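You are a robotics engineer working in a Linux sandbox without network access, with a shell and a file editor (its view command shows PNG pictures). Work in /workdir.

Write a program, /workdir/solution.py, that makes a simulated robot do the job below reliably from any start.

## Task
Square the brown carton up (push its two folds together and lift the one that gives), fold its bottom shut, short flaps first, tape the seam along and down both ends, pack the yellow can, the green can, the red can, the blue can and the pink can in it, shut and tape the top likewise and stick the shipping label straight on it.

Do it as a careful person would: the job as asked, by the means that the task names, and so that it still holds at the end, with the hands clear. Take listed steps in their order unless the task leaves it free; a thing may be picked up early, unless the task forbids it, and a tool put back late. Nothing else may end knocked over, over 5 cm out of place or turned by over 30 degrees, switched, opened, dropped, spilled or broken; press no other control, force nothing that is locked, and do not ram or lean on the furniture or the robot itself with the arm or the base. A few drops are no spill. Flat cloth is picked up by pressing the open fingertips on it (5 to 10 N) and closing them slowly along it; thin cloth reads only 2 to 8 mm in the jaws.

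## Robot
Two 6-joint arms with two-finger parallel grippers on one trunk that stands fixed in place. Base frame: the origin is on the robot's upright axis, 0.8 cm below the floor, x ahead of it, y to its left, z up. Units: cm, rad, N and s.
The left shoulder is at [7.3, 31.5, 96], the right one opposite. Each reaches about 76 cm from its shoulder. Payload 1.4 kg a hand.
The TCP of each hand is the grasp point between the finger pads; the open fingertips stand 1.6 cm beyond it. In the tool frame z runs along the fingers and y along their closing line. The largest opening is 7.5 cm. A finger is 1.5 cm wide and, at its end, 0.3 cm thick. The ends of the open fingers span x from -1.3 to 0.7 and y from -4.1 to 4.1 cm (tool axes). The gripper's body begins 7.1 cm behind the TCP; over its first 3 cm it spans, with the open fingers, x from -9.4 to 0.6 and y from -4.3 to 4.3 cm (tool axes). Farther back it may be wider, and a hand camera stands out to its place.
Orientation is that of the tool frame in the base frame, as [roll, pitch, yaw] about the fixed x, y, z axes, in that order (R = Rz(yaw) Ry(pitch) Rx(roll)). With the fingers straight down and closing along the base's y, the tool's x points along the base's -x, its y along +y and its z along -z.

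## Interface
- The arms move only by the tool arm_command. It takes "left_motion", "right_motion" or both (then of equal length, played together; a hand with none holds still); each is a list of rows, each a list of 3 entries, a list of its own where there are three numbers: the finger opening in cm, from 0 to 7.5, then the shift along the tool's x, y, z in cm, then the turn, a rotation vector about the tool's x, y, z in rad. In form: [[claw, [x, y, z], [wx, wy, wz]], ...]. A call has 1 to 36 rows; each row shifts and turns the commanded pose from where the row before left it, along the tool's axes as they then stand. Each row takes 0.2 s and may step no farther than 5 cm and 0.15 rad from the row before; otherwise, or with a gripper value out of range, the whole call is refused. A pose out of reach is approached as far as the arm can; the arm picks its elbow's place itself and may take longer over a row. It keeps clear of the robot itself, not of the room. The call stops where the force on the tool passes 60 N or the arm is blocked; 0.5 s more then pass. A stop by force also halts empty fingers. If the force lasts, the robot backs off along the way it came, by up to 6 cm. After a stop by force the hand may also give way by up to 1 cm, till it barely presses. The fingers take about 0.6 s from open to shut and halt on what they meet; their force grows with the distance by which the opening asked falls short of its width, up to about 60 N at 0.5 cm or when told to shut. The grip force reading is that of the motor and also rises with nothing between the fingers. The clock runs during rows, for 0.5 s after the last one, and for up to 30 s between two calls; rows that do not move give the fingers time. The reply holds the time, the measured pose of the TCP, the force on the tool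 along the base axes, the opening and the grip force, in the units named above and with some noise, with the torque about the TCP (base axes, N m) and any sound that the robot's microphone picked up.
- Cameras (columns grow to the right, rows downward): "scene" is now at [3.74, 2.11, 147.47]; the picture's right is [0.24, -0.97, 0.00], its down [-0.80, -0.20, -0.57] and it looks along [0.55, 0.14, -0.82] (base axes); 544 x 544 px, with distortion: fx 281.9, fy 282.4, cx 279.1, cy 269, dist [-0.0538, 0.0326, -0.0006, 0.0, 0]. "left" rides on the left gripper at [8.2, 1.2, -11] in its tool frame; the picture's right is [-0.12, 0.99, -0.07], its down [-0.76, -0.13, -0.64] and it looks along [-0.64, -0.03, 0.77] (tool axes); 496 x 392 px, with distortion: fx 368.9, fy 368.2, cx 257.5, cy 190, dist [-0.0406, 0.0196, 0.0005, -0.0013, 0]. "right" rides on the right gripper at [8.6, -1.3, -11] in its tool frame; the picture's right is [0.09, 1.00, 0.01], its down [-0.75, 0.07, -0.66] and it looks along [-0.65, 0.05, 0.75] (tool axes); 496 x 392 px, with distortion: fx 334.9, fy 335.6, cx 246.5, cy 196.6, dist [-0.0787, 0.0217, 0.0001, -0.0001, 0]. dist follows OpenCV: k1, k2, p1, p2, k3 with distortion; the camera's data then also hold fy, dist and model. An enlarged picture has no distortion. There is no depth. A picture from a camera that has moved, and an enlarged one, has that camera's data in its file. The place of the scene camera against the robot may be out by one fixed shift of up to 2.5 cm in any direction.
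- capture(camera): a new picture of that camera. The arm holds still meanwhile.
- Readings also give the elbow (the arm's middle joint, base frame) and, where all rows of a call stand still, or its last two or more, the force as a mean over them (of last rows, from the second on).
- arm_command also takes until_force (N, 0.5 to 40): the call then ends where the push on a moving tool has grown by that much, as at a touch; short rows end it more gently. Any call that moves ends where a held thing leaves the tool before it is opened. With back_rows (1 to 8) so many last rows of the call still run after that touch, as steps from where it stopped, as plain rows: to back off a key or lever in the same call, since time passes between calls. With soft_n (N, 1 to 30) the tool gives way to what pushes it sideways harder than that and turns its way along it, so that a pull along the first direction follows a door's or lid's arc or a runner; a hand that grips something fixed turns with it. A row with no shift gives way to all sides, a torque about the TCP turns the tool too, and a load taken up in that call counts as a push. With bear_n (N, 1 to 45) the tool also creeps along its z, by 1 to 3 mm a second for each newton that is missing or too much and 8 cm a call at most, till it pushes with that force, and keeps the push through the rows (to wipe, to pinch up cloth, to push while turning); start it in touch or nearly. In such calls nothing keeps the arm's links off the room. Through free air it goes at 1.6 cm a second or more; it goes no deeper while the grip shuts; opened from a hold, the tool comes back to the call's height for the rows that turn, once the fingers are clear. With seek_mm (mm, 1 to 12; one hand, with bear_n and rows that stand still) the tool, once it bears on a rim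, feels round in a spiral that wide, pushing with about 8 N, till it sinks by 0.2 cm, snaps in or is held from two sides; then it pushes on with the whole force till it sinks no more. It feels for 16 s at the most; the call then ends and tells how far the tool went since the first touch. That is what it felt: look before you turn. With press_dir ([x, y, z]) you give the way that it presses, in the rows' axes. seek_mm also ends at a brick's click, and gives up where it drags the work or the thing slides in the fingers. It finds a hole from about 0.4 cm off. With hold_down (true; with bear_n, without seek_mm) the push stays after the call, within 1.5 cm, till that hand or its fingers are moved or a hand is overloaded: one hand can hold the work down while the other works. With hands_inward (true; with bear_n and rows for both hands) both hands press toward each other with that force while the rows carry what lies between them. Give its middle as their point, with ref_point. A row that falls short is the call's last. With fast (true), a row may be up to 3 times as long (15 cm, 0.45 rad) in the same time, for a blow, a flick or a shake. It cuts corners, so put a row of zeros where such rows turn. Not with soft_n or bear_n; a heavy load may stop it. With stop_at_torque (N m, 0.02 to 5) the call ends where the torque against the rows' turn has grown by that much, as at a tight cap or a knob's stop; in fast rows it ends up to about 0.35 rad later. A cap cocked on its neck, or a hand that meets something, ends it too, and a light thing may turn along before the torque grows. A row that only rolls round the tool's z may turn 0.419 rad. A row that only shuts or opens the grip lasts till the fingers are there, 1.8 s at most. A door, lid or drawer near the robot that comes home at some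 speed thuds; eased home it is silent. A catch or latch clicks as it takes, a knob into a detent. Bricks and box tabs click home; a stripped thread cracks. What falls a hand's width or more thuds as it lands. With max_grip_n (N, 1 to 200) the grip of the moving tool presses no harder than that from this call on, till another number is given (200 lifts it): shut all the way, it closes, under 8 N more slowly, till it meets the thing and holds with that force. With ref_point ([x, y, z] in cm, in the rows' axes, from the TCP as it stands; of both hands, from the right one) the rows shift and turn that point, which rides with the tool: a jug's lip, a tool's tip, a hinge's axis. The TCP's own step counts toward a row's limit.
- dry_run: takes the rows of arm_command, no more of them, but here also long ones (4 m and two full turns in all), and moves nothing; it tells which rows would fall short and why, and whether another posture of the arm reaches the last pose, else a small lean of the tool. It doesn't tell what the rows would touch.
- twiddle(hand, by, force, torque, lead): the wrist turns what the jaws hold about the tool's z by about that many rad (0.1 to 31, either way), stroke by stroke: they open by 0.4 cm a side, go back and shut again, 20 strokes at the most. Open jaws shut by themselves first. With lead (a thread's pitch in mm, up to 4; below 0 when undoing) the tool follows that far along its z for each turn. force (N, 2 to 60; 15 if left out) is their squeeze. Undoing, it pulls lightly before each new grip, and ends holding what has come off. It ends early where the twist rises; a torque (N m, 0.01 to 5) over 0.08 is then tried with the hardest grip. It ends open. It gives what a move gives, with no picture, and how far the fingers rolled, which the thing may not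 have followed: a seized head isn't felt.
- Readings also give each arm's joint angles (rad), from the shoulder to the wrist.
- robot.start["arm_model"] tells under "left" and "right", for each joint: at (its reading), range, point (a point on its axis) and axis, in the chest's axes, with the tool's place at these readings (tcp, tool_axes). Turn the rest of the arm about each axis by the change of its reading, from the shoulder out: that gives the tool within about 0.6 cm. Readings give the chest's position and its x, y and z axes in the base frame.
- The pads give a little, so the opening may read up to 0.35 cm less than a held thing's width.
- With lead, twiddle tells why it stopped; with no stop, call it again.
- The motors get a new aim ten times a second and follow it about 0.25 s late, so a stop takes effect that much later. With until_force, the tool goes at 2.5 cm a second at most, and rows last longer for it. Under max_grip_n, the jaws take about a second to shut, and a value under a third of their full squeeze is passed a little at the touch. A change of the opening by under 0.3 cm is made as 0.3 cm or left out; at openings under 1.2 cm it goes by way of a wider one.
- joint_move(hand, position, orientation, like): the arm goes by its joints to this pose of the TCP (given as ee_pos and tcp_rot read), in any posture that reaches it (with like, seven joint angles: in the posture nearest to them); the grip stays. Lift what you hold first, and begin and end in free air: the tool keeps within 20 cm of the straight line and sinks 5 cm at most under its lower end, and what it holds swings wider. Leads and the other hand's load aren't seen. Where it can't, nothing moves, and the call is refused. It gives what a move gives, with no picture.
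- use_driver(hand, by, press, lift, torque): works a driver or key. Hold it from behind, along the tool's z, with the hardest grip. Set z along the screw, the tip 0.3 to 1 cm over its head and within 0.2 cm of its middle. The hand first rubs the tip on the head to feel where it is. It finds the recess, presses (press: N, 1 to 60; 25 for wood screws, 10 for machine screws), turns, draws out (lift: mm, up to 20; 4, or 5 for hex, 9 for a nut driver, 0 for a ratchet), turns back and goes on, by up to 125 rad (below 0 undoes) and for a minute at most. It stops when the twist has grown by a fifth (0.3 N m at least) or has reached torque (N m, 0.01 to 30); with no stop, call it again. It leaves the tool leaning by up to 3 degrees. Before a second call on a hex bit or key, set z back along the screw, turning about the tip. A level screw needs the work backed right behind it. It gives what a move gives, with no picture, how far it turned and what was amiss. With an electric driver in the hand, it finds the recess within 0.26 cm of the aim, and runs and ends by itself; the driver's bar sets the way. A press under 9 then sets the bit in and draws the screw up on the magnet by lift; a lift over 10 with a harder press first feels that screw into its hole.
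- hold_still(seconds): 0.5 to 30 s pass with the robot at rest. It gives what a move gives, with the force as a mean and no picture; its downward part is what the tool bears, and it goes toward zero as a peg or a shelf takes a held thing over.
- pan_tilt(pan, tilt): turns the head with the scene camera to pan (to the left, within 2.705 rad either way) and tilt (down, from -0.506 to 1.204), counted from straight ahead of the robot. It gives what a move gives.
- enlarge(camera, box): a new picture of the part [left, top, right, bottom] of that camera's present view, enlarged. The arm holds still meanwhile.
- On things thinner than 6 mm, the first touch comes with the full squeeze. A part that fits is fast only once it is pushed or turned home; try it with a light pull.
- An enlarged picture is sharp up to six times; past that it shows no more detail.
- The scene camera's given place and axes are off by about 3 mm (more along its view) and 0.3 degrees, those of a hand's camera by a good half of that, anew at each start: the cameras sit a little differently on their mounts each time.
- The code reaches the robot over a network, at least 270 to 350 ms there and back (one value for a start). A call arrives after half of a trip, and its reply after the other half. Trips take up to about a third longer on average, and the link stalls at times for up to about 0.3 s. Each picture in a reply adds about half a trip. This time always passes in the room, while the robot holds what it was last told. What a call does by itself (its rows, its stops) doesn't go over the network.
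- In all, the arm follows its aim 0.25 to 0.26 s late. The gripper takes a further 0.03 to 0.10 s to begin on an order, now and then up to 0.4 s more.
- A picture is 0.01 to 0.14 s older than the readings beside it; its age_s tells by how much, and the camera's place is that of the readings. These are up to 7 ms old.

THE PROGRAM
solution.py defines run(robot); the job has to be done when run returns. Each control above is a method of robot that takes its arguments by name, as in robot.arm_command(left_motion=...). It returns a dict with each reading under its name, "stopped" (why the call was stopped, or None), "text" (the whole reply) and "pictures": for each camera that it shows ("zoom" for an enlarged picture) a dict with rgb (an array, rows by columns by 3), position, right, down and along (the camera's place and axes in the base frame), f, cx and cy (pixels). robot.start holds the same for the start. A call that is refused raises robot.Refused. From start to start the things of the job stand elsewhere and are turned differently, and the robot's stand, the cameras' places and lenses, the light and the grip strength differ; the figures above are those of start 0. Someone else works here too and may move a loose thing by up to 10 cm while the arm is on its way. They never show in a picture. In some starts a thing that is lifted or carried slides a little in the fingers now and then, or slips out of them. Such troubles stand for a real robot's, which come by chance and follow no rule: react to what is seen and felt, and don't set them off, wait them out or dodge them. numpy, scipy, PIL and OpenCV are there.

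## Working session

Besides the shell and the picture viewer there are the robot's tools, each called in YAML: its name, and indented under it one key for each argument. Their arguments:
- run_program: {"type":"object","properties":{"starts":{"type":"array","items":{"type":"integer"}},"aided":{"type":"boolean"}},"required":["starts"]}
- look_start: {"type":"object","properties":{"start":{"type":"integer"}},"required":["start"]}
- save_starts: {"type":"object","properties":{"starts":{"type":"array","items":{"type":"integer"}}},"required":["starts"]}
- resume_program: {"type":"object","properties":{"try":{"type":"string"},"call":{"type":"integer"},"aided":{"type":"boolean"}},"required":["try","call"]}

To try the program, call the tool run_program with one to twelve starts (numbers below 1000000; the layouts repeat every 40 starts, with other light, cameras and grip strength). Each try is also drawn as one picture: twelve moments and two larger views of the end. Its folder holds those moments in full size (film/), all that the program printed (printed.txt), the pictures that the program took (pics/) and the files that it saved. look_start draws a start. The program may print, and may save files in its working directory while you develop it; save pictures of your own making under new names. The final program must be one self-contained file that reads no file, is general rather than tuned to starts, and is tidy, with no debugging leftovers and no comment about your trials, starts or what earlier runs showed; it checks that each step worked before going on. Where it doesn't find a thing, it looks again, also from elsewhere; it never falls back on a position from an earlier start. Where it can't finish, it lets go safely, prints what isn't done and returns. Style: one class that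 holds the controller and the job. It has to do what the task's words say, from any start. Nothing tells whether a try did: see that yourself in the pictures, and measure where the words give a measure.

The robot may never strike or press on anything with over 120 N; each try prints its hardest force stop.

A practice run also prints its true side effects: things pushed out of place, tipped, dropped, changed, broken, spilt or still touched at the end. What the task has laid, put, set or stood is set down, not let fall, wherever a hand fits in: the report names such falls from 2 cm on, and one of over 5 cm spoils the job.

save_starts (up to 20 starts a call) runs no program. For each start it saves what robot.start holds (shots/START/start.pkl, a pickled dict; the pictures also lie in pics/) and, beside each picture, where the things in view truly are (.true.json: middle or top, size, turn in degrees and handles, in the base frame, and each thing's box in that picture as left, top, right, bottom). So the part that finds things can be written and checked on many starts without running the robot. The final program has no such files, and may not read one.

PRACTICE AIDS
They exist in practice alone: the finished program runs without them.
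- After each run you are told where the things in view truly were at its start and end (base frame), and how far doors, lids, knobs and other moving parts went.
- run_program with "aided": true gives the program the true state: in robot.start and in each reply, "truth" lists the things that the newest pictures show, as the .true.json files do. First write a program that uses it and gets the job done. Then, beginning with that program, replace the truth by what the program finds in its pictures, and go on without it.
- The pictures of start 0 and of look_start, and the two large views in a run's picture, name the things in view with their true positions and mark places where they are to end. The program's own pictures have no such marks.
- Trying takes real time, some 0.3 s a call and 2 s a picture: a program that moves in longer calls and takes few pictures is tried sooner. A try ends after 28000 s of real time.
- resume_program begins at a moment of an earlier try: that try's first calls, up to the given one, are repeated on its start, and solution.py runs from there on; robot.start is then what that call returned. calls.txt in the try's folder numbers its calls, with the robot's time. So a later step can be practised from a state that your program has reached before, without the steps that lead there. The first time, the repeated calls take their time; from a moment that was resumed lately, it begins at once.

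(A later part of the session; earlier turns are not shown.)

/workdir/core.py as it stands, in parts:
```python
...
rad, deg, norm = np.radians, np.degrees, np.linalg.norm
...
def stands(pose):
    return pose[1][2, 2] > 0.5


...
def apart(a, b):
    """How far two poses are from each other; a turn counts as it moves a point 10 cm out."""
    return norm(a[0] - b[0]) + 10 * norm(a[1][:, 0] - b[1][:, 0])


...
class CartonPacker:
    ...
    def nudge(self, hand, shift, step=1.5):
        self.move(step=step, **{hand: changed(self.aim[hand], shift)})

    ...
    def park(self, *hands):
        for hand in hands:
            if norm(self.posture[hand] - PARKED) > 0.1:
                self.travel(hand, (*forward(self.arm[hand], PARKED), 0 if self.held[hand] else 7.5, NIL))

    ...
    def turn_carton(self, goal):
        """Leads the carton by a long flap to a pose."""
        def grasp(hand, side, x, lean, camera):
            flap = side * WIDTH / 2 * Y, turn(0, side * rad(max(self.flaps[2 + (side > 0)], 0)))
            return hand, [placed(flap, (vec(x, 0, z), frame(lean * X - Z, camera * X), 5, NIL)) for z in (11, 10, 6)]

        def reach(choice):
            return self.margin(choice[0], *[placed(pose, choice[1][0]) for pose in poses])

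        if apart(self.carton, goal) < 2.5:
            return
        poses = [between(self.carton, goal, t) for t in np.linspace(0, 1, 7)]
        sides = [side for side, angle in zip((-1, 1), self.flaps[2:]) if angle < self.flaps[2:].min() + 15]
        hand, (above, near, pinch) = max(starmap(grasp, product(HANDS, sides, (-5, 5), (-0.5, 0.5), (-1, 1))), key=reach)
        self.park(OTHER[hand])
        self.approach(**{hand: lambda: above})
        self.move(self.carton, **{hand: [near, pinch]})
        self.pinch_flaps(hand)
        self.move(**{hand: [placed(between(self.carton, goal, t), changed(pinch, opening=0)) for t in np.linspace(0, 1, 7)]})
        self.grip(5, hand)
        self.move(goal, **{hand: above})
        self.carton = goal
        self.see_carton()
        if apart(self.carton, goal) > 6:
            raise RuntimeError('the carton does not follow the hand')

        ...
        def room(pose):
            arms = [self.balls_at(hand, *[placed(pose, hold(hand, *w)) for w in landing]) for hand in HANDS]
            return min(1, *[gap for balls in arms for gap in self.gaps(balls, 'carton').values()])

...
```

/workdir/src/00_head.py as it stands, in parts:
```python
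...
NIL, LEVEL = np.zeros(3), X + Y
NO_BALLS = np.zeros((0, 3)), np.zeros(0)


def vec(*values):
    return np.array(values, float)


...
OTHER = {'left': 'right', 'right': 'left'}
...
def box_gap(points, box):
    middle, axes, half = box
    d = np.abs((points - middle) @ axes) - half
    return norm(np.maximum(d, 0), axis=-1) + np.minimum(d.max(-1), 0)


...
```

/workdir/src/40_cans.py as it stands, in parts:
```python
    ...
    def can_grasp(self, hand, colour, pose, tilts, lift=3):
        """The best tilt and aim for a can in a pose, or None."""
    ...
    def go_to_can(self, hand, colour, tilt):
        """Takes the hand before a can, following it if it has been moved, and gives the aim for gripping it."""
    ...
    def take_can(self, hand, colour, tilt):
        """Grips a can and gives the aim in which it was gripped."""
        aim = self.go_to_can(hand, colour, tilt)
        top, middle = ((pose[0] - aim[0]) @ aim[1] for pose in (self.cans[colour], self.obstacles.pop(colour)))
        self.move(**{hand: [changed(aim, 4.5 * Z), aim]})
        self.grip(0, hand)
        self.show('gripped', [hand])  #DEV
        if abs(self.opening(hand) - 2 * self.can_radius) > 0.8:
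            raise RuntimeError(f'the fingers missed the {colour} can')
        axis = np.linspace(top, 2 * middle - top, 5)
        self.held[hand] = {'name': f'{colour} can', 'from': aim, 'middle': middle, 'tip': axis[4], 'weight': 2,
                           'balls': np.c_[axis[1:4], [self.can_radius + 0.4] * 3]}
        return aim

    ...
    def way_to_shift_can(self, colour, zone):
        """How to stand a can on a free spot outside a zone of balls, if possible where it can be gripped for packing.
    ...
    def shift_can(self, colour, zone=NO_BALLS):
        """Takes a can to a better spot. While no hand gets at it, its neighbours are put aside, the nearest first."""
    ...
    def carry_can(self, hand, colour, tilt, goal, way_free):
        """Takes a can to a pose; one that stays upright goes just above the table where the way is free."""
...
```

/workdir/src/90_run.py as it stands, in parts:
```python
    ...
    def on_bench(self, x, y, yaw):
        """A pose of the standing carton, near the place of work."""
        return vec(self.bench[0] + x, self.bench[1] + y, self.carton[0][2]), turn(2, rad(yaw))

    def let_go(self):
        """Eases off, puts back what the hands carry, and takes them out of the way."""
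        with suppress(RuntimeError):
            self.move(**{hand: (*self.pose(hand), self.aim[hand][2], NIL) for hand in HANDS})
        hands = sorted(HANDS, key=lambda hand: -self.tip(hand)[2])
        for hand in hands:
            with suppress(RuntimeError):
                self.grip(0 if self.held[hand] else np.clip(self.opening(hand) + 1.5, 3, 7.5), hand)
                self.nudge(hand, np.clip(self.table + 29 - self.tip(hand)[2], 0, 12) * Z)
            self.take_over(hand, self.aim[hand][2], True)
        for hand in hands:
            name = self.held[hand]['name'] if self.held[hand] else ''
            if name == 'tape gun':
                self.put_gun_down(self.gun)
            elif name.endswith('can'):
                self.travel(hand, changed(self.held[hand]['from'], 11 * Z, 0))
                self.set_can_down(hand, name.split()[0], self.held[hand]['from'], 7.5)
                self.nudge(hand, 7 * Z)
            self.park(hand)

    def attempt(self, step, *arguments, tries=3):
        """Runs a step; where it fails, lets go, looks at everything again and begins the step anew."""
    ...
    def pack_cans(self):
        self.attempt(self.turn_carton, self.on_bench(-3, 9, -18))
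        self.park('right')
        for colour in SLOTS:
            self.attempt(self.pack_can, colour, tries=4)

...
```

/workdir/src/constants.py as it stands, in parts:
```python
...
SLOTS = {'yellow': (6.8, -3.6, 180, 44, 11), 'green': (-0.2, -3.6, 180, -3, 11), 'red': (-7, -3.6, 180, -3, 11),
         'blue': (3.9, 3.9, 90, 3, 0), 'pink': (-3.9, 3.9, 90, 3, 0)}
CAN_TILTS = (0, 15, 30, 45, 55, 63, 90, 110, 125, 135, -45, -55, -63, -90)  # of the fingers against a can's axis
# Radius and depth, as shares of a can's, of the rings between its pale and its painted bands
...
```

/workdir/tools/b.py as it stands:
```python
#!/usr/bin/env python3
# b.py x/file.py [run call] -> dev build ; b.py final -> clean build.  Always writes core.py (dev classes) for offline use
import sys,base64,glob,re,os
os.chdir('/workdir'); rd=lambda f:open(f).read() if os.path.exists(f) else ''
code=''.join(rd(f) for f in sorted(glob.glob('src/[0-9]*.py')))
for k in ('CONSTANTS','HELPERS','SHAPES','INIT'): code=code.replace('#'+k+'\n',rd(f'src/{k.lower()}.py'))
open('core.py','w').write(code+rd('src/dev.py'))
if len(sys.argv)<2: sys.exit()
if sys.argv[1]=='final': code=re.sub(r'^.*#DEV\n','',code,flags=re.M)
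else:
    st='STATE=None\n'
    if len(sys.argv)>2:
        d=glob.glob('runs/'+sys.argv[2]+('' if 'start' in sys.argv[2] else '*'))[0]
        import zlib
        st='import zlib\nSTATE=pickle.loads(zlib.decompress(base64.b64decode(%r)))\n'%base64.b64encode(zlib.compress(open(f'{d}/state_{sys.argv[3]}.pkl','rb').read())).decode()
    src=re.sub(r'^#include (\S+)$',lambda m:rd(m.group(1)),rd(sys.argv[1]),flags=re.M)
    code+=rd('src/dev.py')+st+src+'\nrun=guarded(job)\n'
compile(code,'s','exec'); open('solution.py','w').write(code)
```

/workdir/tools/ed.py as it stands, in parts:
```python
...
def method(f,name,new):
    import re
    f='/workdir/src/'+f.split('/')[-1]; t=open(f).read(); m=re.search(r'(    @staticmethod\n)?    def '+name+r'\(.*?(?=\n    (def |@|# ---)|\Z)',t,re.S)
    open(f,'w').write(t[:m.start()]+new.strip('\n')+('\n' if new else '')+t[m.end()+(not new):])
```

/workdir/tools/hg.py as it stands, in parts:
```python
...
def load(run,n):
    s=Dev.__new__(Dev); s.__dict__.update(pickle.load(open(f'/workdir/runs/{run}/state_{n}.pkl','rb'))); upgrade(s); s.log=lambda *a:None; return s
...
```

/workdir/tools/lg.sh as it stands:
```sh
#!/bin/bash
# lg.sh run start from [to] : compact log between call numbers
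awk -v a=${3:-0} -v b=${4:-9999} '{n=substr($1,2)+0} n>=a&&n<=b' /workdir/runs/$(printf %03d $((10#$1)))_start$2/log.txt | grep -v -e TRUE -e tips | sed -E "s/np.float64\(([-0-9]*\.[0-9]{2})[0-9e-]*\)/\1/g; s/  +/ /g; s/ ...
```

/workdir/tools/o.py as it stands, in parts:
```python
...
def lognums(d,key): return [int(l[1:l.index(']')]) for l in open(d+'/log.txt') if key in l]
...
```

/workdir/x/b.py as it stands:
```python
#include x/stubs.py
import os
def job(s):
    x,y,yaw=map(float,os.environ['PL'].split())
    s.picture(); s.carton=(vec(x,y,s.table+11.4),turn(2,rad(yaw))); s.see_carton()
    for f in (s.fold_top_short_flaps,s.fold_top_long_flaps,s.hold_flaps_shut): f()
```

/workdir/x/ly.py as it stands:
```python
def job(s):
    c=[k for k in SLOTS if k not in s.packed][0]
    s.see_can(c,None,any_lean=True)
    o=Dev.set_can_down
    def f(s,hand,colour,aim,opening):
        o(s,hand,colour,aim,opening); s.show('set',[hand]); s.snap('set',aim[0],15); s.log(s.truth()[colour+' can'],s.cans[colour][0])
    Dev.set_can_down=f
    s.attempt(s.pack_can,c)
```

```bash
cd /workdir && W=170 tools/lg.sh 109 254 | grep -v -e spill -e "see carton"; python3 tools/b.py x/ly.py 107_start257 335
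```

```text
[387] SEARCH red can
[389] see red can [25 35.7 79.6 -150 1 2.83 8.66] 0.76 off [1.4 0.5 -0 90]
[389] CP pack_can red t 777.4
[391] see blue can [24 41.2 79.2 0 0 2.83 8.66] 0.6 off [1.8 0.3 -0 0]
[394] gripped | l [23.9 41.1 80.6] lag [-0.1 -0.1 -0.2] F [-0 -0 2] w 5.59
[397] set | l [37.8 49.9 80.8] lag [-0.2 -0.1 -0] F [0 0 -0] w 7.49
[398] {'name': 'blue can', 'centre': [36.0, 49.6, 79.2], 'size': [5.7, 5.7, 8.7], 'yaw': -92.0, 'tilt': 0, 'foot_top_z': [74.8, 83.5]} [38 50 83.52]
[400] TEXT left hand out of reach, approached as far as the arm can: row 13 (row 13: the arm would meet the robot's body; short by 0.7 cm and 0.052 rad)
[401] TROUBLE a move failed: out of reach
[409] SEARCH carton
[412] CP pack_can red t 820.6
[416] gripped | l [24.6 35.4 76.9] lag [-0.1 -0.1 -0.2] F [0 0 1] w 5.62
[420] set | l [27.1 34.2 77] lag [-0.6 -0.2 -0.1] F [0 -0 2] w 7.49
[421] {'name': 'red can', 'centre': [25.7, 33.0, 77.7], 'size': [5.7, 5.7, 8.7], 'yaw': 29.0, 'tilt': 90, 'foot_top_z': [74.5, 80.8]} [25.84 37.75 77.7]
[426] gripped | l [27.3 34.4 77.3] lag [-0.3 -0.2 0.1] F [1 0 -1] w 5.62
[430] set | l [27.9 38.2 80.3] lag [0.2 -0.2 0.3] F [-0 1 -1] w 7.49
[431] {'name': 'red can', 'centre': [26.3, 37.4, 79.2], 'size': [5.7, 5.7, 8.7], 'yaw': 37.0, 'tilt': 0, 'foot_top_z': [74.8, 83.5]} [28 38 83.52]
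[434] see red can [28.1 37.8 79.2 0 0 2.83 8.66] 0.67 off [1.8 0.4 -0 0]
[437] gripped | l [27.8 37.7 80.5] lag [-0.2 -0.1 -0.3] F [-0 -1 4] w 5.62
[444] in | l [29.6 7.6 78.5] lag [0.1 -0 -0.1] F [-0 -0 -1] w 5.62
[444] expect the red can does not go into the carton [0.1 -0 -0.1]
[446] set | l [29.6 8.6 81.8] lag [-0.3 -0 -0.5] F [1 1 3] w 6.53
[447] {'name': 'red can', 'centre': [27.7, 7.8, 80.1], 'size': [5.7, 5.7, 8.7], 'yaw': 110.0, 'tilt': 5, 'foot_top_z': [75.4, 84.8]} [30.09 9.15 83.42]
[447] set | l [29.6 8.6 81.8] lag [-0.3 -0 -0.5] F [1 1 3] w 6.53
[448] CP end t 896.5
```

resume_program:
  try: "107_start257"
  call: 335
  aided: true

```text
start 257: the program ran to its end; ended at 747 s after 39 calls; force stops 0; side effects: none; picture: runs/110_start257/film.png
truly, at the start (base frame, cm): brown carton middle [41.4, 14.9, 73.7], turned -66.0 degrees; yellow can middle [30.0, 31.1, 78.3], turned 98.0 degrees; brown carton inside top [36.8, 13.0, 81.4], turned -66.0 degrees; green can middle [62.9, 29.4, 78.3], turned 171.0 degrees; red can middle [47.0, 51.2, 78.3], turned 102.0 degrees; blue can middle [37.6, 34.3, 78.3], turned -157.0 degrees; pink can middle [64.2, 17.7, 78.3], turned -7.0 degrees; brown carton back bottom flap middle [38.8, -2.5, 74.6], turned to 0.0 degrees (shut 90.0, open 0.0); brown carton front bottom flap middle [32.8, 11.2, 73.7], turned to 0.0 degrees (shut 90.0, open 0.0); brown carton left bottom flap middle [31.9, 14.1, 74.4], turned to 0.0 degrees (shut 90.0, open 0.0); brown carton back wall middle [47.4, 1.2, 74.6], turned to 178.0 degrees (shut 90.0, open 0.0); brown carton left wall middle [40.2, 17.7, 74.4], turned to 2.0 degrees (shut 90.0, open 0.0); brown carton left top flap middle [48.4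, 21.3, 74.4], turned to 0.0 degrees (shut 90.0, open 0.0); brown carton back top flap middle [56.0, 5.0, 74.6], turned to 0.0 degrees (shut 90.0, open 0.0); brown carton front top flap middle [50.0, 18.7, 73.7], turned to 0.0 degrees (shut 90.0, open 0.0)
truly, at the end (base frame, cm): brown carton middle [35.9, 1.7, 79.3], turned 162.0 degrees; yellow can middle [42.4, 4.4, 79.0], turned 142.0 degrees; brown carton inside top [38.2, 9.0, 74.3], turned 162.0 degrees; blue can middle [47.5, 38.0, 78.3], turned 133.0 degrees; pink can middle [64.2, 17.7, 78.3], turned -7.0 degrees; shipping label middle [65.8, -20.0, 81.1], turned -125.0 degrees; brown carton left top flap middle [48.2, 5.8, 88.3], turned to -1.0 degrees (shut 90.0, open 0.0); brown carton front top flap middle [35.9, 1.8, 88.7], turned to 1.4 degrees (shut 90.0, open 0.0); brown carton back top flap middle [40.0, 16.5, 88.7], turned to -0.2 degrees (shut 90.0, open 0.0); brown carton right top flap middle [27.8, 12.3, 88.3], turned to 1.2 degrees (shut 90.0, open 0.0); brown carton left wall middle [48.1, 5.9, 79.3], turned to 87.4 degrees (shut 90.0, open 0.0); brown carton back wall middle [39.9, 16.5, 79.3], turned to 92.6 degrees (shut 90.0, open 0.0); brown carton left bottom flap middle [44.4, 6.9, 74.1], turned to 90.0 degrees (shut 90.0, open 0.0); brown carton right wall middle [27.7, 12.4, 79.3], turned to 87.4 degrees (shut 90.0, open 0.0); brown carton front bottom flap middle [37.0, 5.3, 73.8], turned to 90.3 degrees (shut 90.0, open 0.0); brown carton back bottom flap middle [38.8, 12.9, 73.8], turned to 90.3 degrees (shut 90.0, open 0.0)
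truly, parts that move: brown carton back bottom flap turns from 90 (shut) to 0 (open) degrees: 0 at the start, -12.3 to 90.5 on the way, 90.3 at the end; brown carton front bottom flap turns from 90 (shut) to 0 (open) degrees: 0 at the start, -13.8 to 90.5 on the way, 90.3 at the end; brown carton left bottom flap turns from 90 (shut) to 0 (open) degrees: 0 at the start, -0.3 to 161.2 on the way, 90 at the end; brown carton back wall turns from 90 (shut) to 0 (open) degrees: 178 at the start, 45 to 178 on the way, 92.6 at the end; brown carton left wall turns from 90 (shut) to 0 (open) degrees: 2 at the start, 2 to 135 on the way, 87.4 at the end; brown carton left top flap turns from 90 (shut) to 0 (open) degrees: 0 at the start, -1 to 0 on the way, -1 at the end; brown carton back top flap turns from 90 (shut) to 0 (open) degrees: 0 at the start, -0.8 to 2.6 on the way, -0.2 at the end; brown carton front top flap turns from 90 (shut) to 0 (open) degrees: 0 at the start, -2.8 to 3.3 on the way, 1.4 at the end
```

```bash
cd /workdir && W=170 tools/lg.sh 110 257 | grep -v -e spill -e "see carton"; python3 tools/b.py x/ly.py 107_start258 342
```

```text
[335] SEARCH yellow can
[337] see yellow can [34.9 40.6 78.5 57 1 2.73 9.23] 0.81 off [-0.1 -0 -0.2 90]
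[338] see yellow can [47.6 15.2 78.5 237 1 2.73 9.23] 0.0 off [12.6 -25.4 -0.2 90]
[338] CP pack_can yellow t 665.7
[340] see blue can [39.9 37.8 78.1 0 0 2.73 9.23] 0.68 off [0.1 -0.1 -0.2 0]
[343] gripped | l [39.9 37.6 79.4] lag [-0.1 -0.1 -0.3] F [-0 -0 2] w 5.36
[346] set | l [47.7 37.7 79.3] lag [-0.4 -0.1 -0.4] F [0 0 1] w 7.44
[347] {'name': 'blue can', 'centre': [47.5, 38.0, 78.3], 'size': [5.5, 5.5, 9.4], 'yaw': 133.0, 'tilt': 0, 'foot_top_z': [73.6, 83.0]} [48 38 82.66]
[352] gripped | l [35.2 40.8 75.7] lag [-0.3 -0.5 0] F [0 1 0] w 5.4
[356] set | l [37.9 39.6 78.6] lag [-0.5 -0.2 -0.4] F [3 -1 -2] w 7.52
[357] {'name': 'yellow can', 'centre': [37.4, 40.0, 78.3], 'size': [5.5, 5.5, 9.4], 'yaw': 107.0, 'tilt': 0, 'foot_top_z': [73.6, 83.0]} [38 40 82.66]
[360] see yellow can [37.9 39.2 78.1 0 0 2.73 9.23] 0.94 off [0.5 -0.8 -0.2 0]
[363] gripped | l [37.8 39.1 79] lag [-0.2 -0 -0.3] F [-0 0 1] w 5.36
[370] in | l [43.5 3.7 76.8] lag [-0.3 0.1 -0.3] F [-1 0 1] w 5.36
[370] expect the yellow can does not go into the carton [-0.3 0.1 -0.3]
[372] set | l [43.6 4.9 79.9] lag [-0.9 0.4 -0.9] F [-0 0 2] w 6.28
[373] {'name': 'yellow can', 'centre': [42.5, 4.9, 79.2], 'size': [5.5, 5.5, 9.4], 'yaw': 139.0, 'tilt': 6, 'foot_top_z': [74.2, 84.2]} [44.27 5.24 82.54]
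[373] set | l [43.6 4.9 79.9] lag [-0.9 0.4 -0.9] F [-0 0 2] w 6.28
[374] CP end t 747.2
```

resume_program:
  try: "107_start258"
  call: 342
  aided: true

```text
start 258: the program ran to its end; ended at 918 s after 126 calls; force stops 0; side effects: order pils was dropped, not set down; yellow can was let fall 15 cm into its place; picture: runs/111_start258/film.png
truly, at the start (base frame, cm): brown carton middle [42.5, 0.7, 73.6], turned -96.0 degrees; yellow can middle [58.5, 15.8, 77.7], turned 12.0 degrees; brown carton inside top [37.6, 1.2, 81.3], turned -96.0 degrees; green can middle [29.7, 30.5, 77.7], turned 168.0 degrees; red can middle [50.8, 28.5, 77.7], turned -164.0 degrees; blue can middle [43.2, 36.8, 77.7], turned 90.0 degrees; pink can middle [58.2, 24.2, 77.7], turned -165.0 degrees; brown carton back bottom flap middle [31.6, -13.2, 74.5], turned to 0.0 degrees (shut 90.0, open 0.0); brown carton front bottom flap middle [33.2, 1.7, 73.6], turned to 0.0 degrees (shut 90.0, open 0.0); brown carton left bottom flap middle [33.9, 4.6, 74.3], turned to 0.0 degrees (shut 90.0, open 0.0); brown carton back wall middle [41.0, -14.2, 74.5], turned to 178.0 degrees (shut 90.0, open 0.0); brown carton left wall middle [42.8, 3.7, 74.3], turned to 2.0 degrees (shut 90.0, open 0.0); brown carton back top flap middle [50.3, -15.2, 74.5], turned to 0.0 degrees (shut 90.0, open 0.0); brown carton front top flap middle [51.9, -0.3, 73.6], turned to 0.0 degrees (shut 90.0, open 0.0); brown carton left top flap middle [51.8, 2.8, 74.3], turned to 0.0 degrees (shut 90.0, open 0.0); red tape gun middle [33.6, -42.0, 76.3], turned -100.0 degrees
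truly, at the end (base frame, cm): brown carton middle [36.7, 0.4, 79.2], turned 164.0 degrees; yellow can middle [54.8, 8.5, 77.7], turned 54.0 degrees; brown carton inside top [38.9, 7.8, 74.2], turned 164.0 degrees; green can middle [40.8, 27.3, 77.7], turned -163.0 degrees; red can middle [44.8, 47.2, 77.7], turned -16.0 degrees; blue can middle [40.7, 37.5, 77.7], turned 29.0 degrees; pink can middle [55.7, 26.1, 76.1], turned 64.0 degrees; shipping label middle [49.7, -45.8, 80.9], turned -96.0 degrees; brown carton back wall middle [40.4, 15.3, 79.2], turned to 92.6 degrees (shut 90.0, open 0.0); brown carton back top flap middle [40.4, 15.3, 88.6], turned to 0.3 degrees (shut 90.0, open 0.0); brown carton back bottom flap middle [39.4, 11.7, 73.6], turned to 90.3 degrees (shut 90.0, open 0.0); brown carton left wall middle [48.9, 4.9, 79.2], turned to 87.4 degrees (shut 90.0, open 0.0); brown carton left top flap middle [48.9, 4.9, 88.2], turned to -1.2 degrees (shut 90.0, open 0.0); brown carton left bottom flap middle [45.1, 5.8, 74.0], turned to 90.2 degrees (shut 90.0, open 0.0); brown carton right bottom flap middle [32.0, 10.0, 74.0], turned to 90.7 degrees (shut 90.0, open 0.0); brown carton right wall middle [28.3, 10.9, 79.2], turned to 87.4 degrees (shut 90.0, open 0.0)
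truly, parts that move: brown carton back bottom flap turns from 90 (shut) to 0 (open) degrees: 0 at the start, -12.8 to 90.4 on the way, 90.3 at the end; brown carton front bottom flap turns from 90 (shut) to 0 (open) degrees: 0 at the start, -12.8 to 90.4 on the way, 90.3 at the end; brown carton left bottom flap turns from 90 (shut) to 0 (open) degrees: 0 at the start, 0 to 160.5 on the way, 90.2 at the end; brown carton back wall turns from 90 (shut) to 0 (open) degrees: 178 at the start, 45 to 178 on the way, 92.6 at the end; brown carton left wall turns from 90 (shut) to 0 (open) degrees: 2 at the start, 2 to 135 on the way, 87.4 at the end; brown carton back top flap turns from 90 (shut) to 0 (open) degrees: 0 at the start, -1.4 to 0.8 on the way, 0.3 at the end; brown carton front top flap turns from 90 (shut) to 0 (open) degrees: 0 at the start, -0.5 to 3.3 on the way, 0.3 at the end; brown carton left top flap turns from 90 (shut) to 0 (open) degrees: 0 at the start, -1.2 to 0 on the way, -1.2 at the end
Trying again: no hand gets at the yellow can.
Trying again: no hand gets at the yellow can.
```

```bash
cd /workdir && W=170 tools/lg.sh 111 258 | grep -v -e spill -e "see carton"
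```

```text
[342] SEARCH yellow can
[344] see yellow can [83.7 6.6 77.9 -90 0 2.67 8.54] 0.0 
[345] see yellow can [67.8 -19.5 79.8 210 1 2.67 8.54] 0.0 
[346] see yellow can [70.5 3.9 79.8 210 1 2.67 8.54] 0.0 
[350] see yellow can [53.8 8.9 77.9 -90 0 2.67 8.54] 0.39 off [-1 0.4 0 0]
[350] CP pack_can yellow t 705.8
[352] see pink can [57.1 24.6 77.9 0 0 2.67 8.54] 0.79 off [-1.1 0.4 0 0]
[355] gripped | l [57.2 24.4 78.5] lag [-0.2 -0 -0.4] F [-1 0 2] w 5.28
[358] set | l [49.9 25.8 78.5] lag [-0.2 0.1 -0.4] F [-0 0 1] w 7.44
[359] {'name': 'pink can', 'centre': [50.7, 25.3, 77.7], 'size': [5.4, 5.4, 8.5], 'yaw': 154.0, 'tilt': 0, 'foot_top_z': [73.4, 81.9]} [50 26 82.12]
[362] see red can [52.1 37.6 77.9 0 0 2.67 8.54] 0.78 off [-0.8 0.2 0 0]
[365] gripped | l [52 37.7 78.9] lag [-0.2 0 -0.3] F [-0 -0 1] w 5.28
[368] set | l [47.8 45.9 78.9] lag [-0.3 0 -0.3] F [-0 -0 1] w 7.44
[369] {'name': 'red can', 'centre': [48.7, 45.4, 77.7], 'size': [5.4, 5.4, 8.5], 'yaw': 64.0, 'tilt': 0, 'foot_top_z': [73.4, 81.9]} [48 46 82.12]
[372] see blue can [42.3 37.1 77.9 0 0 2.67 8.54] 0.75 off [-0.9 0.3 0 0]
[375] gripped | l [42.1 37 78.9] lag [-0.3 -0 -0.3] F [-0 -0 2] w 5.28
[378] set | l [39.8 33.8 78.8] lag [-0.2 -0.1 -0.3] F [-0 0 2] w 7.44
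[379] {'name': 'blue can', 'centre': [40.7, 33.2, 77.7], 'size': [5.4, 5.4, 8.5], 'yaw': 49.0, 'tilt': 0, 'foot_top_z': [73.4, 81.9]} [40 34 82.12]
[382] see green can [28.8 30.8 77.9 0 0 2.67 8.54] 0.7 off [-0.9 0.3 0 0]
[385] gripped | l [28.7 30.6 79] lag [-0.3 -0 -0.2] F [-0 -0 2] w 5.2
[388] set | l [31.7 26.1 78.9] lag [-0.4 0.1 -0.3] F [-0 -0 4] w 7.52
[389] {'name': 'green can', 'centre': [32.6, 25.7, 77.7], 'size': [5.4, 5.4, 8.5], 'yaw': -143.0, 'tilt': 0, 'foot_top_z': [73.4, 81.9]} [32 26 82.12]
[390] TROUBLE no hand gets at the yellow can
[398] SEARCH carton
[401] CP pack_can yellow t 792.1
[403] see pink can [49.8 25.8 77.9 0 0 2.67 8.54] 0.83 off [-0.9 0.5 0 0]
[406] gripped | l [49.8 25.6 78.8] lag [-0.2 -0.2 -0.3] F [-0 0 2] w 5.24
[409] set | l [49.9 29.9 78.8] lag [-0.1 0 -0.4] F [-0 -0 1] w 7.44
[410] {'name': 'pink can', 'centre': [50.8, 29.4, 77.7], 'size': [5.4, 5.4, 8.5], 'yaw': 84.0, 'tilt': 0, 'foot_top_z': [73.4, 81.9]} [50 30 82.12]
[413] see green can [31.7 26.1 77.9 0 0 2.67 8.54] 0.73 off [-0.9 0.4 0 0]
[416] gripped | l [31.7 25.6 78.7] lag [-0.1 -0.1 -0.2] F [-0 1 1] w 5.2
[419] set | l [39.7 23.5 78.7] lag [-0.3 -0.2 -0.2] F [0 1 2] w 7.52
[420] {'name': 'green can', 'centre': [40.7, 23.5, 77.7], 'size': [5.4, 5.4, 8.5], 'yaw': -153.0, 'tilt': 0, 'foot_top_z': [73.4, 81.9]} [40 24 82.12]
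[423] see blue can [39.8 33.5 77.9 0 0 2.67 8.54] 0.74 off [-0.9 0.3 0 0]
[426] gripped | l [39.6 33.2 78.9] lag [-0.3 -0.2 -0.2] F [-1 0 3] w 5.24
[429] set | l [39.9 37.8 78.9] lag [-0.2 -0 -0.3] F [-0 0 2] w 7.52
[430] {'name': 'blue can', 'centre': [40.7, 37.5, 77.7], 'size': [5.4, 5.4, 8.5], 'yaw': 29.0, 'tilt': 0, 'foot_top_z': [73.4, 81.9]} [40 38 82.12]
[433] see red can [47.9 45.7 77.9 0 0 2.67 8.54] 0.78 off [-0.8 0.3 0 0]
[436] gripped | l [47.7 45.6 78.7] lag [-0.3 -0.1 -0.5] F [-0 -0 3] w 5.24
[439] set | l [43.8 47.8 78.7] lag [-0.3 -0.1 -0.5] F [-0 -0 2] w 7.52
[440] {'name': 'red can', 'centre': [44.8, 47.2, 77.7], 'size': [5.4, 5.4, 8.5], 'yaw': -16.0, 'tilt': 0, 'foot_top_z': [73.4, 81.9]} [44 48 82.12]
[441] TROUBLE no hand gets at the yellow can
[449] SEARCH carton
[452] CP pack_can yellow t 882.9
[454] see green can [39.7 23.9 77.9 0 0 2.67 8.54] 0.69 off [-1 0.4 0 0]
[457] gripped | l [39.5 23.7 78.7] lag [-0.3 0 -0.2] F [-0 0 2] w 5.24
[460] set | l [39.9 27.7 78.7] lag [-0.1 -0 -0.2] F [-0 0 0] w 7.52
[461] {'name': 'green can', 'centre': [40.8, 27.3, 77.7], 'size': [5.4, 5.4, 8.5], 'yaw': -163.0, 'tilt': 0, 'foot_top_z': [73.4, 81.9]} [40 28 82.12]
[464] see pink can [49.9 29.7 77.9 0 0 2.67 8.54] 0.84 off [-0.9 0.3 0 0]
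[467] gripped | l [49.9 29.8 78.8] lag [-0.2 0 -0.3] F [-0 -0 1] w 5.24
[468] STOP stopped in row 11 (left hand): the held thing left the tool; the commanded pose is now the measured one
[468] TROUBLE the pink can slipped out of the hand
[468] FAILED RuntimeError: the pink can slipped out of the hand
[468] CP end t 917.9
```

```bash
cd /workdir; grep -n "def shift_can" -A14 src/40_cans.py; ls runs | tail -4; grep -n "def clasp" -B1 -A8 src/55_fold.py; grep -n "def approach" -A16 src/50_square.py
```

```text
119:    def shift_can(self, colour, zone=NO_BALLS):
120-        """Takes a can to a better spot. While no hand gets at it, its neighbours are put aside, the nearest first."""
121-        middle = self.obstacles[colour][0]
122-        wider = np.vstack([zone[0], middle]), np.r_[zone[1], 8]
123-        for name in sorted(SLOTS.keys() & self.obstacles, key=lambda name: norm(self.obstacles[name][0] - middle)):
124-            if name != colour and (way := self.way_to_shift_can(name, wider)):
125-                self.carry_can(*way)
126-            if way := self.way_to_shift_can(colour, zone):
127-                return self.carry_can(*way)
128-        raise RuntimeError(f'no hand gets at the {colour} can')
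129-
130-    def carry_can(self, hand, colour, tilt, goal, way_free):
131-        """Takes a can to a pose; one that stays upright goes just above the table where the way is free."""
132-        pose = self.cans[colour]
133-        start, end = self.take_can(hand, colour, tilt), self.can_grasp(hand, colour, goal, [tilt])[1]
108_start259
109_start254
110_start257
111_start258
183-
184:    def clasp(self, pose, hand, gap=0, force=0, rise=0):
185-        """The aim with shut fingers against a long wall of the packed carton, bearing some of its weight."""
186-        out, lean = -SIDE[hand] * Y, vec(0.1 + 0.3 * SIDE[hand] * yaw_of(pose), 0, -0.34)
187-        return placed(pose, touch(out * ((WIDTH + BOARD) / 2 + gap) + (rise - 3.5) * Z, frame(lean - out, 0.3 * Z - X),
188-                                  0, force * (0.22 * Z - out)))
189-
190-    def slide_carton(self, goal):
191-        """Takes the packed carton between both hands and leads it to a pose."""
192-        def move(pose, *waypoints):
70:    def approach(self, **aims):
71-        """Takes the hands to aims in the carton's frame, and follows if the carton has been moved meanwhile."""
72-        for _ in range(4):
73-            before = self.carton
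74-            for hand, aim in aims.items():
75-                self.travel(hand, aim(), self.carton)
76-            self.see_carton()
77-            if apart(self.carton, before) < 1.2:
78-                return
79-        raise RuntimeError('the carton does not stay in its place')
80-
81-    def open_carton(self):
82-        """Pushes the folds together and lifts the one that gives till the carton is past square."""
83-        def brace(force):
84-            return self.at_fold('left', -10.5, level['left'], vec(force, 0, -2 - force / 7))
85-
86-        def lift(angle, force):
```

```bash
cd /workdir && cat > /tmp/t3.py <<'E'
import sys; sys.path.insert(0,"/workdir/tools"); from hg import *; from o import *
for d in sorted(glob.glob('/workdir/runs/10[0167]_*')):
    ns=lognums(d,'CHECKPOINT pack_can'); n0=lognums(d,'CHECKPOINT lay_carton_open')
    if ns:
        s=load(d.split('/')[-1],ns[0]); a=load(d.split('/')[-1],n0[0])
        g=lognums(d,'gripped')
        f=lambda v:'%d,%d'%tuple(v[0][:2].round())
        print(d[-3:],int(d[-3:])%40,'lifts',sum(n<ns[0] for n in g),sum(n>ns[0] for n in g),' '.join((f(a.cans[k])+'>' if apart(a.cans[k],v)>3 and norm(a.cans[k][0]-v[0])>3 else '')+f(v)+('!' if v[0][1]<20 else '') for k,v in s.cans.items()))
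E
python3 /tmp/t3.py
```

```text
181 21 lifts 3 7 47,38 37,27>36,34 42,18>58,38 62,27 30,21>34,46
182 22 lifts 3 6 58,12>32,52 39,31>42,48 48,26>52,50 34,41 24,38
183 23 lifts 2 6 53,24>60,26 44,38 33,33 58,38 39,26>36,46
184 24 lifts 3 6 53,21>54,38 30,32 44,38 36,15>38,46 29,17>28,42
185 25 lifts 3 2 53,25>64,26 40,43>44,52 77,32 44,27>56,54 61,39
186 26 lifts 3 9 65,-8! 50,17>38,50 37,21>36,36 65,14! 53,29>48,42
189 29 lifts 3 7 51,22>48,40 66,20! 40,27>36,34 34,15>34,44 62,35
190 30 lifts 2 11 69,6! 46,22>54,48 71,40 68,16! 54,29>46,46
193 33 lifts 2 8 27,45 40,33>52,52 48,32>42,60 58,41 38,45
195 35 lifts 1 7 49,25>60,24 47,34 60,34 40,38 50,45
196 36 lifts 3 7 60,0>62,8! 62,16! 27,32 44,21>36,40 54,25>46,38
197 37 lifts 2 8 43,32>36,42 48,44>44,46 56,44 58,35 68,47
198 38 lifts 3 5 59,36 43,31>38,38 31,17>30,46 48,19>48,42 61,24
199 39 lifts 2 6 32,22>38,36 41,19>42,46 28,38 49,35 60,22
216 16 lifts 2 7 30,44 47,35>44,52 66,46 65,28 44,42>34,56
225 25 lifts 3 24 53,25>62,26 40,43>44,54 76,32 43,27>56,56 61,39
231 31 lifts 3 6 32,55 43,26>38,46 50,36>48,42 60,33>52,52 32,38
240 0 lifts 1 8 70,23 44,26>50,44 61,33 41,45 60,46
241 1 lifts 4 0 45,42>44,50 55,37>34,46 36,34>24,42 58,14>52,52 22,28
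243 3 lifts 2 9 30,47 57,35>34,58 45,58 55,47 41,38>44,40
244 4 lifts 3 10 65,25 47,25>66,14! 43,51>38,54 44,36>60,36 65,2!
245 5 lifts 4 6 60,34>46,42 56,25>56,46 58,10>34,56 33,46 42,22>44,52
246 6 lifts 3 7 44,34>36,42 61,2>46,48 65,26 64,15! 28,25>26,40
247 7 lifts 1 8 50,48 67,38>40,44 68,28 50,57 64,48
248 8 lifts 3 5 56,37>48,44 24,31 33,29>24,42 55,23>38,50 34,39
249 9 lifts 3 10 50,34>44,50 59,37 46,19>54,50 63,11! 42,38>36,42
250 10 lifts 3 7 48,29>60,32 35,22>30,42 61,21 51,38>50,48 39,46
251 11 lifts 3 9 59,5>62,8! 60,35 59,19>46,42 61,-6>30,32 41,32
252 12 lifts 3 5 55,36>48,42 38,38 30,41 40,30>40,50 30,31>24,32
253 13 lifts 0 7 42,51 41,39 35,47 50,53 54,45
254 14 lifts 3 3 51,37>48,46 36,45 56,23>22,31 24,41 32,26>28,54
255 15 lifts 2 9 65,27 35,19>36,32 69,0! 56,17>48,36 65,14!
257 17 lifts 2 2 30,31>28,36 63,29 47,51 38,34>40,38 64,18!
258 18 lifts 2 1 57,16>62,14! 29,31 49,29>52,38 42,37 57,24
259 19 lifts 4 5 53,34>48,38 39,21>28,42 27,20>38,48 26,32 41,29>38,38
260 20 lifts 4 7 40,29>60,30 47,33>34,50 46,47>42,54 54,30>50,58 71,34
267 27 lifts 3 10 37,13>60,22 35,26>38,38 54,25>48,42 67,5! 70,-7!
268 28 lifts 2 9 57,21>52,38 43,33 64,13! 68,-3! 37,23>42,44
272 32 lifts 2 5 57,31>48,46 45,36 22,23 36,26>34,42 28,33
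274 34 lifts 3 9 39,26>36,32 32,11>38,50 53,22>44,40 68,29 54,36
281 1 lifts 4 6 45,42>44,50 55,37>34,46 36,34>34,56 58,14>44,60 22,27
```

```bash
cd /workdir && python3 - <<'E'
import sys; sys.path.insert(0,'tools'); from ed import *
method('src/40_cans.py','shift_can','''    def shift_can(self, colour, zone):
        """Takes a can to a better spot. While no hand gets at it, its neighbours are put aside, the nearest first."""
        middle = self.obstacles[colour][0]
        wider = np.vstack([zone[0], middle]), np.r_[zone[1], 8]
        near = {name: norm(self.obstacles[name][0] - middle) for name in SLOTS if name not in self.packed}
        for name in sorted((name for name in near if near[name] < 15), key=near.get):
            if name != colour and (way := self.way_to_shift_can(name, wider)):
                self.carry_can(*way)
            if way := self.way_to_shift_can(colour, zone):
                return self.carry_can(*way)
        raise RuntimeError(f'no hand gets at the {colour} can')

    def get_can_ready(self, colour):
        """Gets it to stand where it can be gripped for packing. An empty carton that is in the way gives room."""
        place = self.on_bench(*PACKING_PLACE)
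        zone = vec(place[0] - 6 * Z), vec(11)
        for _ in range(4):
            if stands(self.cans[colour]) and self.can_grasp('left', colour, self.cans[colour], SLOTS[colour][3:4], 12):
                break
            if not self.packed and box_gap(self.cans[colour][0], self.obstacles['carton']) < 10 \\
                    and not self.way_to_shift_can(colour, zone):
                self.turn_carton(self.on_bench(-5, -4, -18))
            self.shift_can(colour, zone)
        if not self.packed:
            self.turn_carton(place)
''')
sub('src/40_cans.py',"""        for _ in range(4):
            if not (stands(self.cans[colour]) and self.can_grasp('left', colour, self.cans[colour], [tilt], 12)):
                self.shift_can(colour)
        self.take_can('left', colour, tilt)
""","""        self.get_can_ready(colour)
        self.take_can('left', colour, tilt)
""","""        aim = self.go_to_can(hand, colour, tilt)
""","""        self.park(OTHER[hand])
        aim = self.go_to_can(hand, colour, tilt)
""","""        self.nudge(hand, 7 * Z)
        if hand == 'right':
            self.park(hand)
""","""        self.nudge(hand, 7 * Z)
""")
sub('src/90_run.py',"""        self.attempt(self.turn_carton, self.on_bench(-3, 9, -18))
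        self.park('right')
""","""        self.attempt(self.turn_carton, self.on_bench(*PACKING_PLACE))
""")
sub('src/00_head.py',"NO_BALLS = np.zeros((0, 3)), np.zeros(0)\n","")
sub('src/constants.py',"CAN_TILTS = (","PACKING_PLACE = -3, 9, -18  # the carton's x, y and yaw against the place of work\nCAN_TILTS = (")
E
python3 tools/b.py x/ly.py 107_start258 342
```

```text
(no output)
```

resume_program:
  try: "107_start258"
  call: 342
  aided: true

```text
start 258: the program ran to its end; ended at 787 s after 50 calls; force stops 0; side effects: none; picture: runs/112_start258/film.png
truly, at the start (base frame, cm): brown carton middle [42.5, 0.7, 73.6], turned -96.0 degrees; yellow can middle [58.5, 15.8, 77.7], turned 12.0 degrees; brown carton inside top [37.6, 1.2, 81.3], turned -96.0 degrees; green can middle [29.7, 30.5, 77.7], turned 168.0 degrees; red can middle [50.8, 28.5, 77.7], turned -164.0 degrees; blue can middle [43.2, 36.8, 77.7], turned 90.0 degrees; pink can middle [58.2, 24.2, 77.7], turned -165.0 degrees; brown carton back bottom flap middle [31.6, -13.2, 74.5], turned to 0.0 degrees (shut 90.0, open 0.0); brown carton front bottom flap middle [33.2, 1.7, 73.6], turned to 0.0 degrees (shut 90.0, open 0.0); brown carton left bottom flap middle [33.9, 4.6, 74.3], turned to 0.0 degrees (shut 90.0, open 0.0); brown carton back wall middle [41.0, -14.2, 74.5], turned to 178.0 degrees (shut 90.0, open 0.0); brown carton left wall middle [42.8, 3.7, 74.3], turned to 2.0 degrees (shut 90.0, open 0.0); brown carton back top flap middle [50.3, -15.2, 74.5], turned to 0.0 degrees (shut 90.0, open 0.0); brown carton front top flap middle [51.9, -0.3, 73.6], turned to 0.0 degrees (shut 90.0, open 0.0); brown carton left top flap middle [51.8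, 2.8, 74.3], turned to 0.0 degrees (shut 90.0, open 0.0); red tape gun middle [33.6, -42.0, 76.3], turned -100.0 degrees
truly, at the end (base frame, cm): brown carton middle [36.7, 1.0, 79.2], turned 162.0 degrees; yellow can middle [44.5, 3.7, 78.4], turned 64.0 degrees; brown carton inside top [39.1, 8.3, 74.2], turned 162.0 degrees; green can middle [29.7, 30.5, 77.7], turned 168.0 degrees; blue can middle [43.2, 36.8, 77.7], turned 90.0 degrees; pink can middle [58.2, 24.2, 77.7], turned -165.0 degrees; shipping label middle [49.7, -45.8, 80.9], turned -96.0 degrees; brown carton left top flap middle [49.0, 5.0, 88.2], turned to -1.2 degrees (shut 90.0, open 0.0); brown carton front top flap middle [36.7, 1.0, 88.6], turned to 0.3 degrees (shut 90.0, open 0.0); brown carton back top flap middle [40.9, 15.8, 88.6], turned to 0.6 degrees (shut 90.0, open 0.0); brown carton right top flap middle [28.7, 11.7, 88.2], turned to 1.0 degrees (shut 90.0, open 0.0); brown carton left wall middle [49.0, 5.1, 79.2], turned to 87.4 degrees (shut 90.0, open 0.0); brown carton back wall middle [40.9, 15.8, 79.2], turned to 92.6 degrees (shut 90.0, open 0.0); brown carton left bottom flap middle [45.3, 6.1, 74.0], turned to 90.0 degrees (shut 90.0, open 0.0); brown carton right wall middle [28.7, 11.7, 79.2], turned to 87.4 degrees (shut 90.0, open 0.0); brown carton front bottom flap middle [37.9, 4.6, 73.6], turned to 90.3 degrees (shut 90.0, open 0.0)
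truly, parts that move: brown carton back bottom flap turns from 90 (shut) to 0 (open) degrees: 0 at the start, 0 to 90.3 on the way, 90.3 at the end; brown carton front bottom flap turns from 90 (shut) to 0 (open) degrees: 0 at the start, 0 to 90.3 on the way, 90.3 at the end; brown carton left bottom flap turns from 90 (shut) to 0 (open) degrees: 0 at the start, 0 to 90.1 on the way, 90 at the end; brown carton back wall turns from 90 (shut) to 0 (open) degrees: 178 at the start, 92.6 to 178 on the way, 92.6 at the end; brown carton left wall turns from 90 (shut) to 0 (open) degrees: 2 at the start, 2 to 87.4 on the way, 87.4 at the end; brown carton back top flap turns from 90 (shut) to 0 (open) degrees: 0 at the start, 0 to 1 on the way, 0.6 at the end; brown carton front top flap turns from 90 (shut) to 0 (open) degrees: 0 at the start, 0 to 0.3 on the way, 0.3 at the end; brown carton left top flap turns from 90 (shut) to 0 (open) degrees: 0 at the start, -1.2 to 0 on the way, -1.2 at the end
```

```bash
cd /workdir && W=150 tools/lg.sh 112 258 | grep -v -e spill
```

```text
[342] SEARCH yellow can
[344] see yellow can [71.2 5.7 79.8 -10 1 2.67 8.54] 0.0 
[345] see yellow can [84.2 6.6 77.9 -90 0 2.67 8.54] 0.0 
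[346] see yellow can [72 -15.5 77.9 -90 0 2.67 8.54] 0.0 
[350] see yellow can [53.6 8.9 77.9 -90 0 2.67 8.54] 0.4 off [-1.2 0.4 0 0]
[350] CP pack_can yellow t 705.8
[352] see carton [38 9.1 85.1 -18 92 -3 2 -2 1] 0.97 T lt-1 rt1
[358] see carton [36.2 -3.9 85.1 -18 93 -3 2 -2 1] 0.93 T lt-1 rt1
[360] see yellow can [53.7 8.9 77.9 0 0 2.67 8.54] 0.85 off [-1.1 0.4 0 0]
[363] gripped | l [53.7 8.8 78.5] lag [-0.2 0.1 -0.4] F [-1 0 2] w 5.24
[366] set | l [45.7 23.9 78.5] lag [-0.5 0.1 -0.4] F [-1 0 2] w 7.52
[367] {'name': 'yellow can', 'centre': [46.8, 23.4, 77.7], 'size': [5.4, 5.4, 8.5], 'yaw': 44.0, 'tilt': 0, 'foot_top_z': [73.4, 81.9]} [46 24 82.12]
[370] see carton [36.2 -3.9 85.1 -17 92 -3 2 -2 1] 0.93 T lt-1 rt1
[376] see carton [38.1 8.8 85.1 -18 92 -3 2 -2 1] 0.98 T lt-1 rt1
[378] see yellow can [45.7 23.8 77.9 0 0 2.67 8.54] 0.88 off [-1.1 0.4 0 0]
[381] gripped | l [45.7 23.4 78.5] lag [-0.3 -0.1 -0.2] F [-2 1 3] w 5.24
[384] see carton [38.1 8.8 85.1 -18 92 -3 2 -2 1] 0.93 T lt-1 lw87 rt1
[388] in | l [43.8 2.9 77.5] lag [0.4 -0.4 0.3] F [-2 1 2] w 5.24
[388] expect the yellow can does not go into the carton [0.4 -0.4 0.3]
[390] set | l [43.8 4.3 79.5] lag [-0.4 0.2 -0.7] F [-2 2 4] w 6.12
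[391] {'name': 'yellow can', 'centre': [44.5, 3.7, 78.4], 'size': [5.4, 5.4, 8.5], 'yaw': 64.0, 'tilt': 0, 'foot_top_z': [74.2, 82.7]} [43.93 4.82 82.
[391] set | l [43.8 4.3 79.5] lag [-0.4 0.2 -0.7] F [-2 2 4] w 6.12
[392] CP end t 787.3
```

```bash
cd /workdir; cat tools/b.py; python3 tools/b.py final; wc solution.py; awk 'length>120{print FILENAME": "FNR": "length}' solution.py | wc -l; python3 - <<'E'
import ast,re
src=open('/workdir/solution.py').read(); t=ast.parse(src)
names=[n.name for n in ast.walk(t) if isinstance(n,(ast.FunctionDef,ast.ClassDef))]+[x.id for n in t.body if isinstance(n,ast.Assign) for x in ast.walk(n.targets[0]) if isinstance(x,ast.Name)]+[a.asname or a.name for n in t.body if isinstance(n,(ast.Import,ast.ImportFrom)) for a in n.names]
print([n for n in set(names) if len(re.findall(r'\b'+n+r'\b',src))<2])
print([n.name for c in t.body if isinstance(c,ast.ClassDef) for n in c.body if isinstance(n,ast.FunctionDef) and not re.search(r'\.'+n.name+r'\b',src)])
E
for f in src/*.py; do [ $f != src/dev.py ] && grep -v '#DEV' $f | awk -v f=$f 'length>120{print f": "$0}'; done
```

```text
#!/usr/bin/env python3
# b.py x/file.py [run call] -> dev build ; b.py final -> clean build.  Always writes core.py (dev classes) for offline use
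import sys,base64,glob,re,os
os.chdir('/workdir'); rd=lambda f:open(f).read() if os.path.exists(f) else ''
code=''.join(rd(f) for f in sorted(glob.glob('src/[0-9]*.py')))
for k in ('CONSTANTS','HELPERS','SHAPES','INIT'): code=code.replace('#'+k+'\n',rd(f'src/{k.lower()}.py'))
open('core.py','w').write(code+rd('src/dev.py'))
if len(sys.argv)<2: sys.exit()
if sys.argv[1]=='final': code=re.sub(r'^.*#DEV\n','',code,flags=re.M)
else:
    st='STATE=None\n'
    if len(sys.argv)>2:
        d=glob.glob('runs/'+sys.argv[2]+('' if 'start' in sys.argv[2] else '*'))[0]
        import zlib
        st='import zlib\nSTATE=pickle.loads(zlib.decompress(base64.b64decode(%r)))\n'%base64.b64encode(zlib.compress(open(f'{d}/state_{sys.argv[3]}.pkl','rb').read())).decode()
    src=re.sub(r'^#include (\S+)$',lambda m:rd(m.group(1)),rd(sys.argv[1]),flags=re.M)
    code+=rd('src/dev.py')+st+src+'\nrun=guarded(job)\n'
compile(code,'s','exec'); open('solution.py','w').write(code)
  2034  13272 109756 solution.py
18
['map_coordinates', '__init__']
['__init__', 'push']
src/20_calib.py:         self.white = np.median(plan_view(self.overview, vec(50, 0, USUAL_TABLE), EYE, (20, 55), 1).reshape(-1, 3), axis=0)
src/30_eyes.py:             hiding = [box for key, box in others.items() if key in GUN_PARTS or norm(box[0] - picture['position']) < far]
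src/50_square.py:                     + 100 * max(0.33 - margin, 0) + norm(pose[0] - self.bench - 4 * Y) + 0.3 * abs(deg(yaw_of(pose)) + 90))
src/50_square.py:             return self.at_fold('right', fold[0], level['right'] + fold[2] - angle / 400, -force * unit(fold + 10.6 * X))
src/50_square.py:         self.move(self.carton, 1, left=brace(0), right=[lift(angle, force) for angle, force in ((90, 2), (75, 1), (60, 0))])
src/50_square.py:         goal = (self.bench - axes @ vec(WIDTH / 2 * np.cos(rad(self.shear)), foot + WIDTH / 2 * np.sin(rad(self.shear)), 0), axes)
src/50_square.py:             self.approach(**{hand: lambda hand=hand: placed((NIL, turn(2, rad(self.shear - 90) / 2)), pinch(hand, self.shear, 5, 5))
src/50_square.py:             self.move_both((self.carton[0], self.carton[1] @ turn(2, rad(self.shear - 90) / 2)), pinch, [(self.shear, 4, 5), (self.shear, 0, 5)])
src/50_square.py:             self.move_both(self.carton, pinch, [(90, 1, 0), (90 + way * beyond / 2, 1, 0), (90 + way * beyond, 1, 0)], spin=0.08, dwell=2)
src/55_fold.py:         hand, (above, near, pinch) = max(starmap(grasp, product(HANDS, sides, (-5, 5), (-0.5, 0.5), (-1, 1))), key=reach)
src/55_fold.py:         self.move(**{hand: [placed(between(self.carton, goal, t), changed(pinch, opening=0)) for t in np.linspace(0, 1, 7)]})
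src/55_fold.py:         self.move(self.carton, left=[left(-13, 3.5), left(0, 3.5, 0, 2.8)], right=[right(-12), right(max(self.flaps[2], 0))])
src/55_fold.py:         self.move(self.carton, left=[far(-24, 3.2), far(min(self.flaps[1], 30), 3)], right=[near(-14), near(self.flaps[0])])
src/55_fold.py:         self.move(self.carton, right=[changed(near(down, 5, 0, 40), way) for way in (NIL, vec(-4, -1, 2), vec(-7, -2, 10))])
src/55_fold.py:         self.move(left=[changed(hold), changed(hold, 10 * Z + 3 * self.carton[1][:, 1])], right=pressing(self.aim['right'], 9))
src/60_tape.py:         self.held['right'] = {'name': 'tape gun', 'grasp': (p, axes, 0, NIL), 'tip': (GUN_ROLLER - p) @ axes, 'weight': 4.5,
src/60_tape.py:         self.move(self.carton, left=[changed(beside_seam(3), vec(-4, 1, 0)), beside_seam(3), beside_seam(0), beside_seam(0, 20)])
src/70_label.py:             aims = [placed(self.label, changed(self.at_label(camera, pitch, 2.5), way)) for way in (NIL, -4 * X, 10 * Z)]
```

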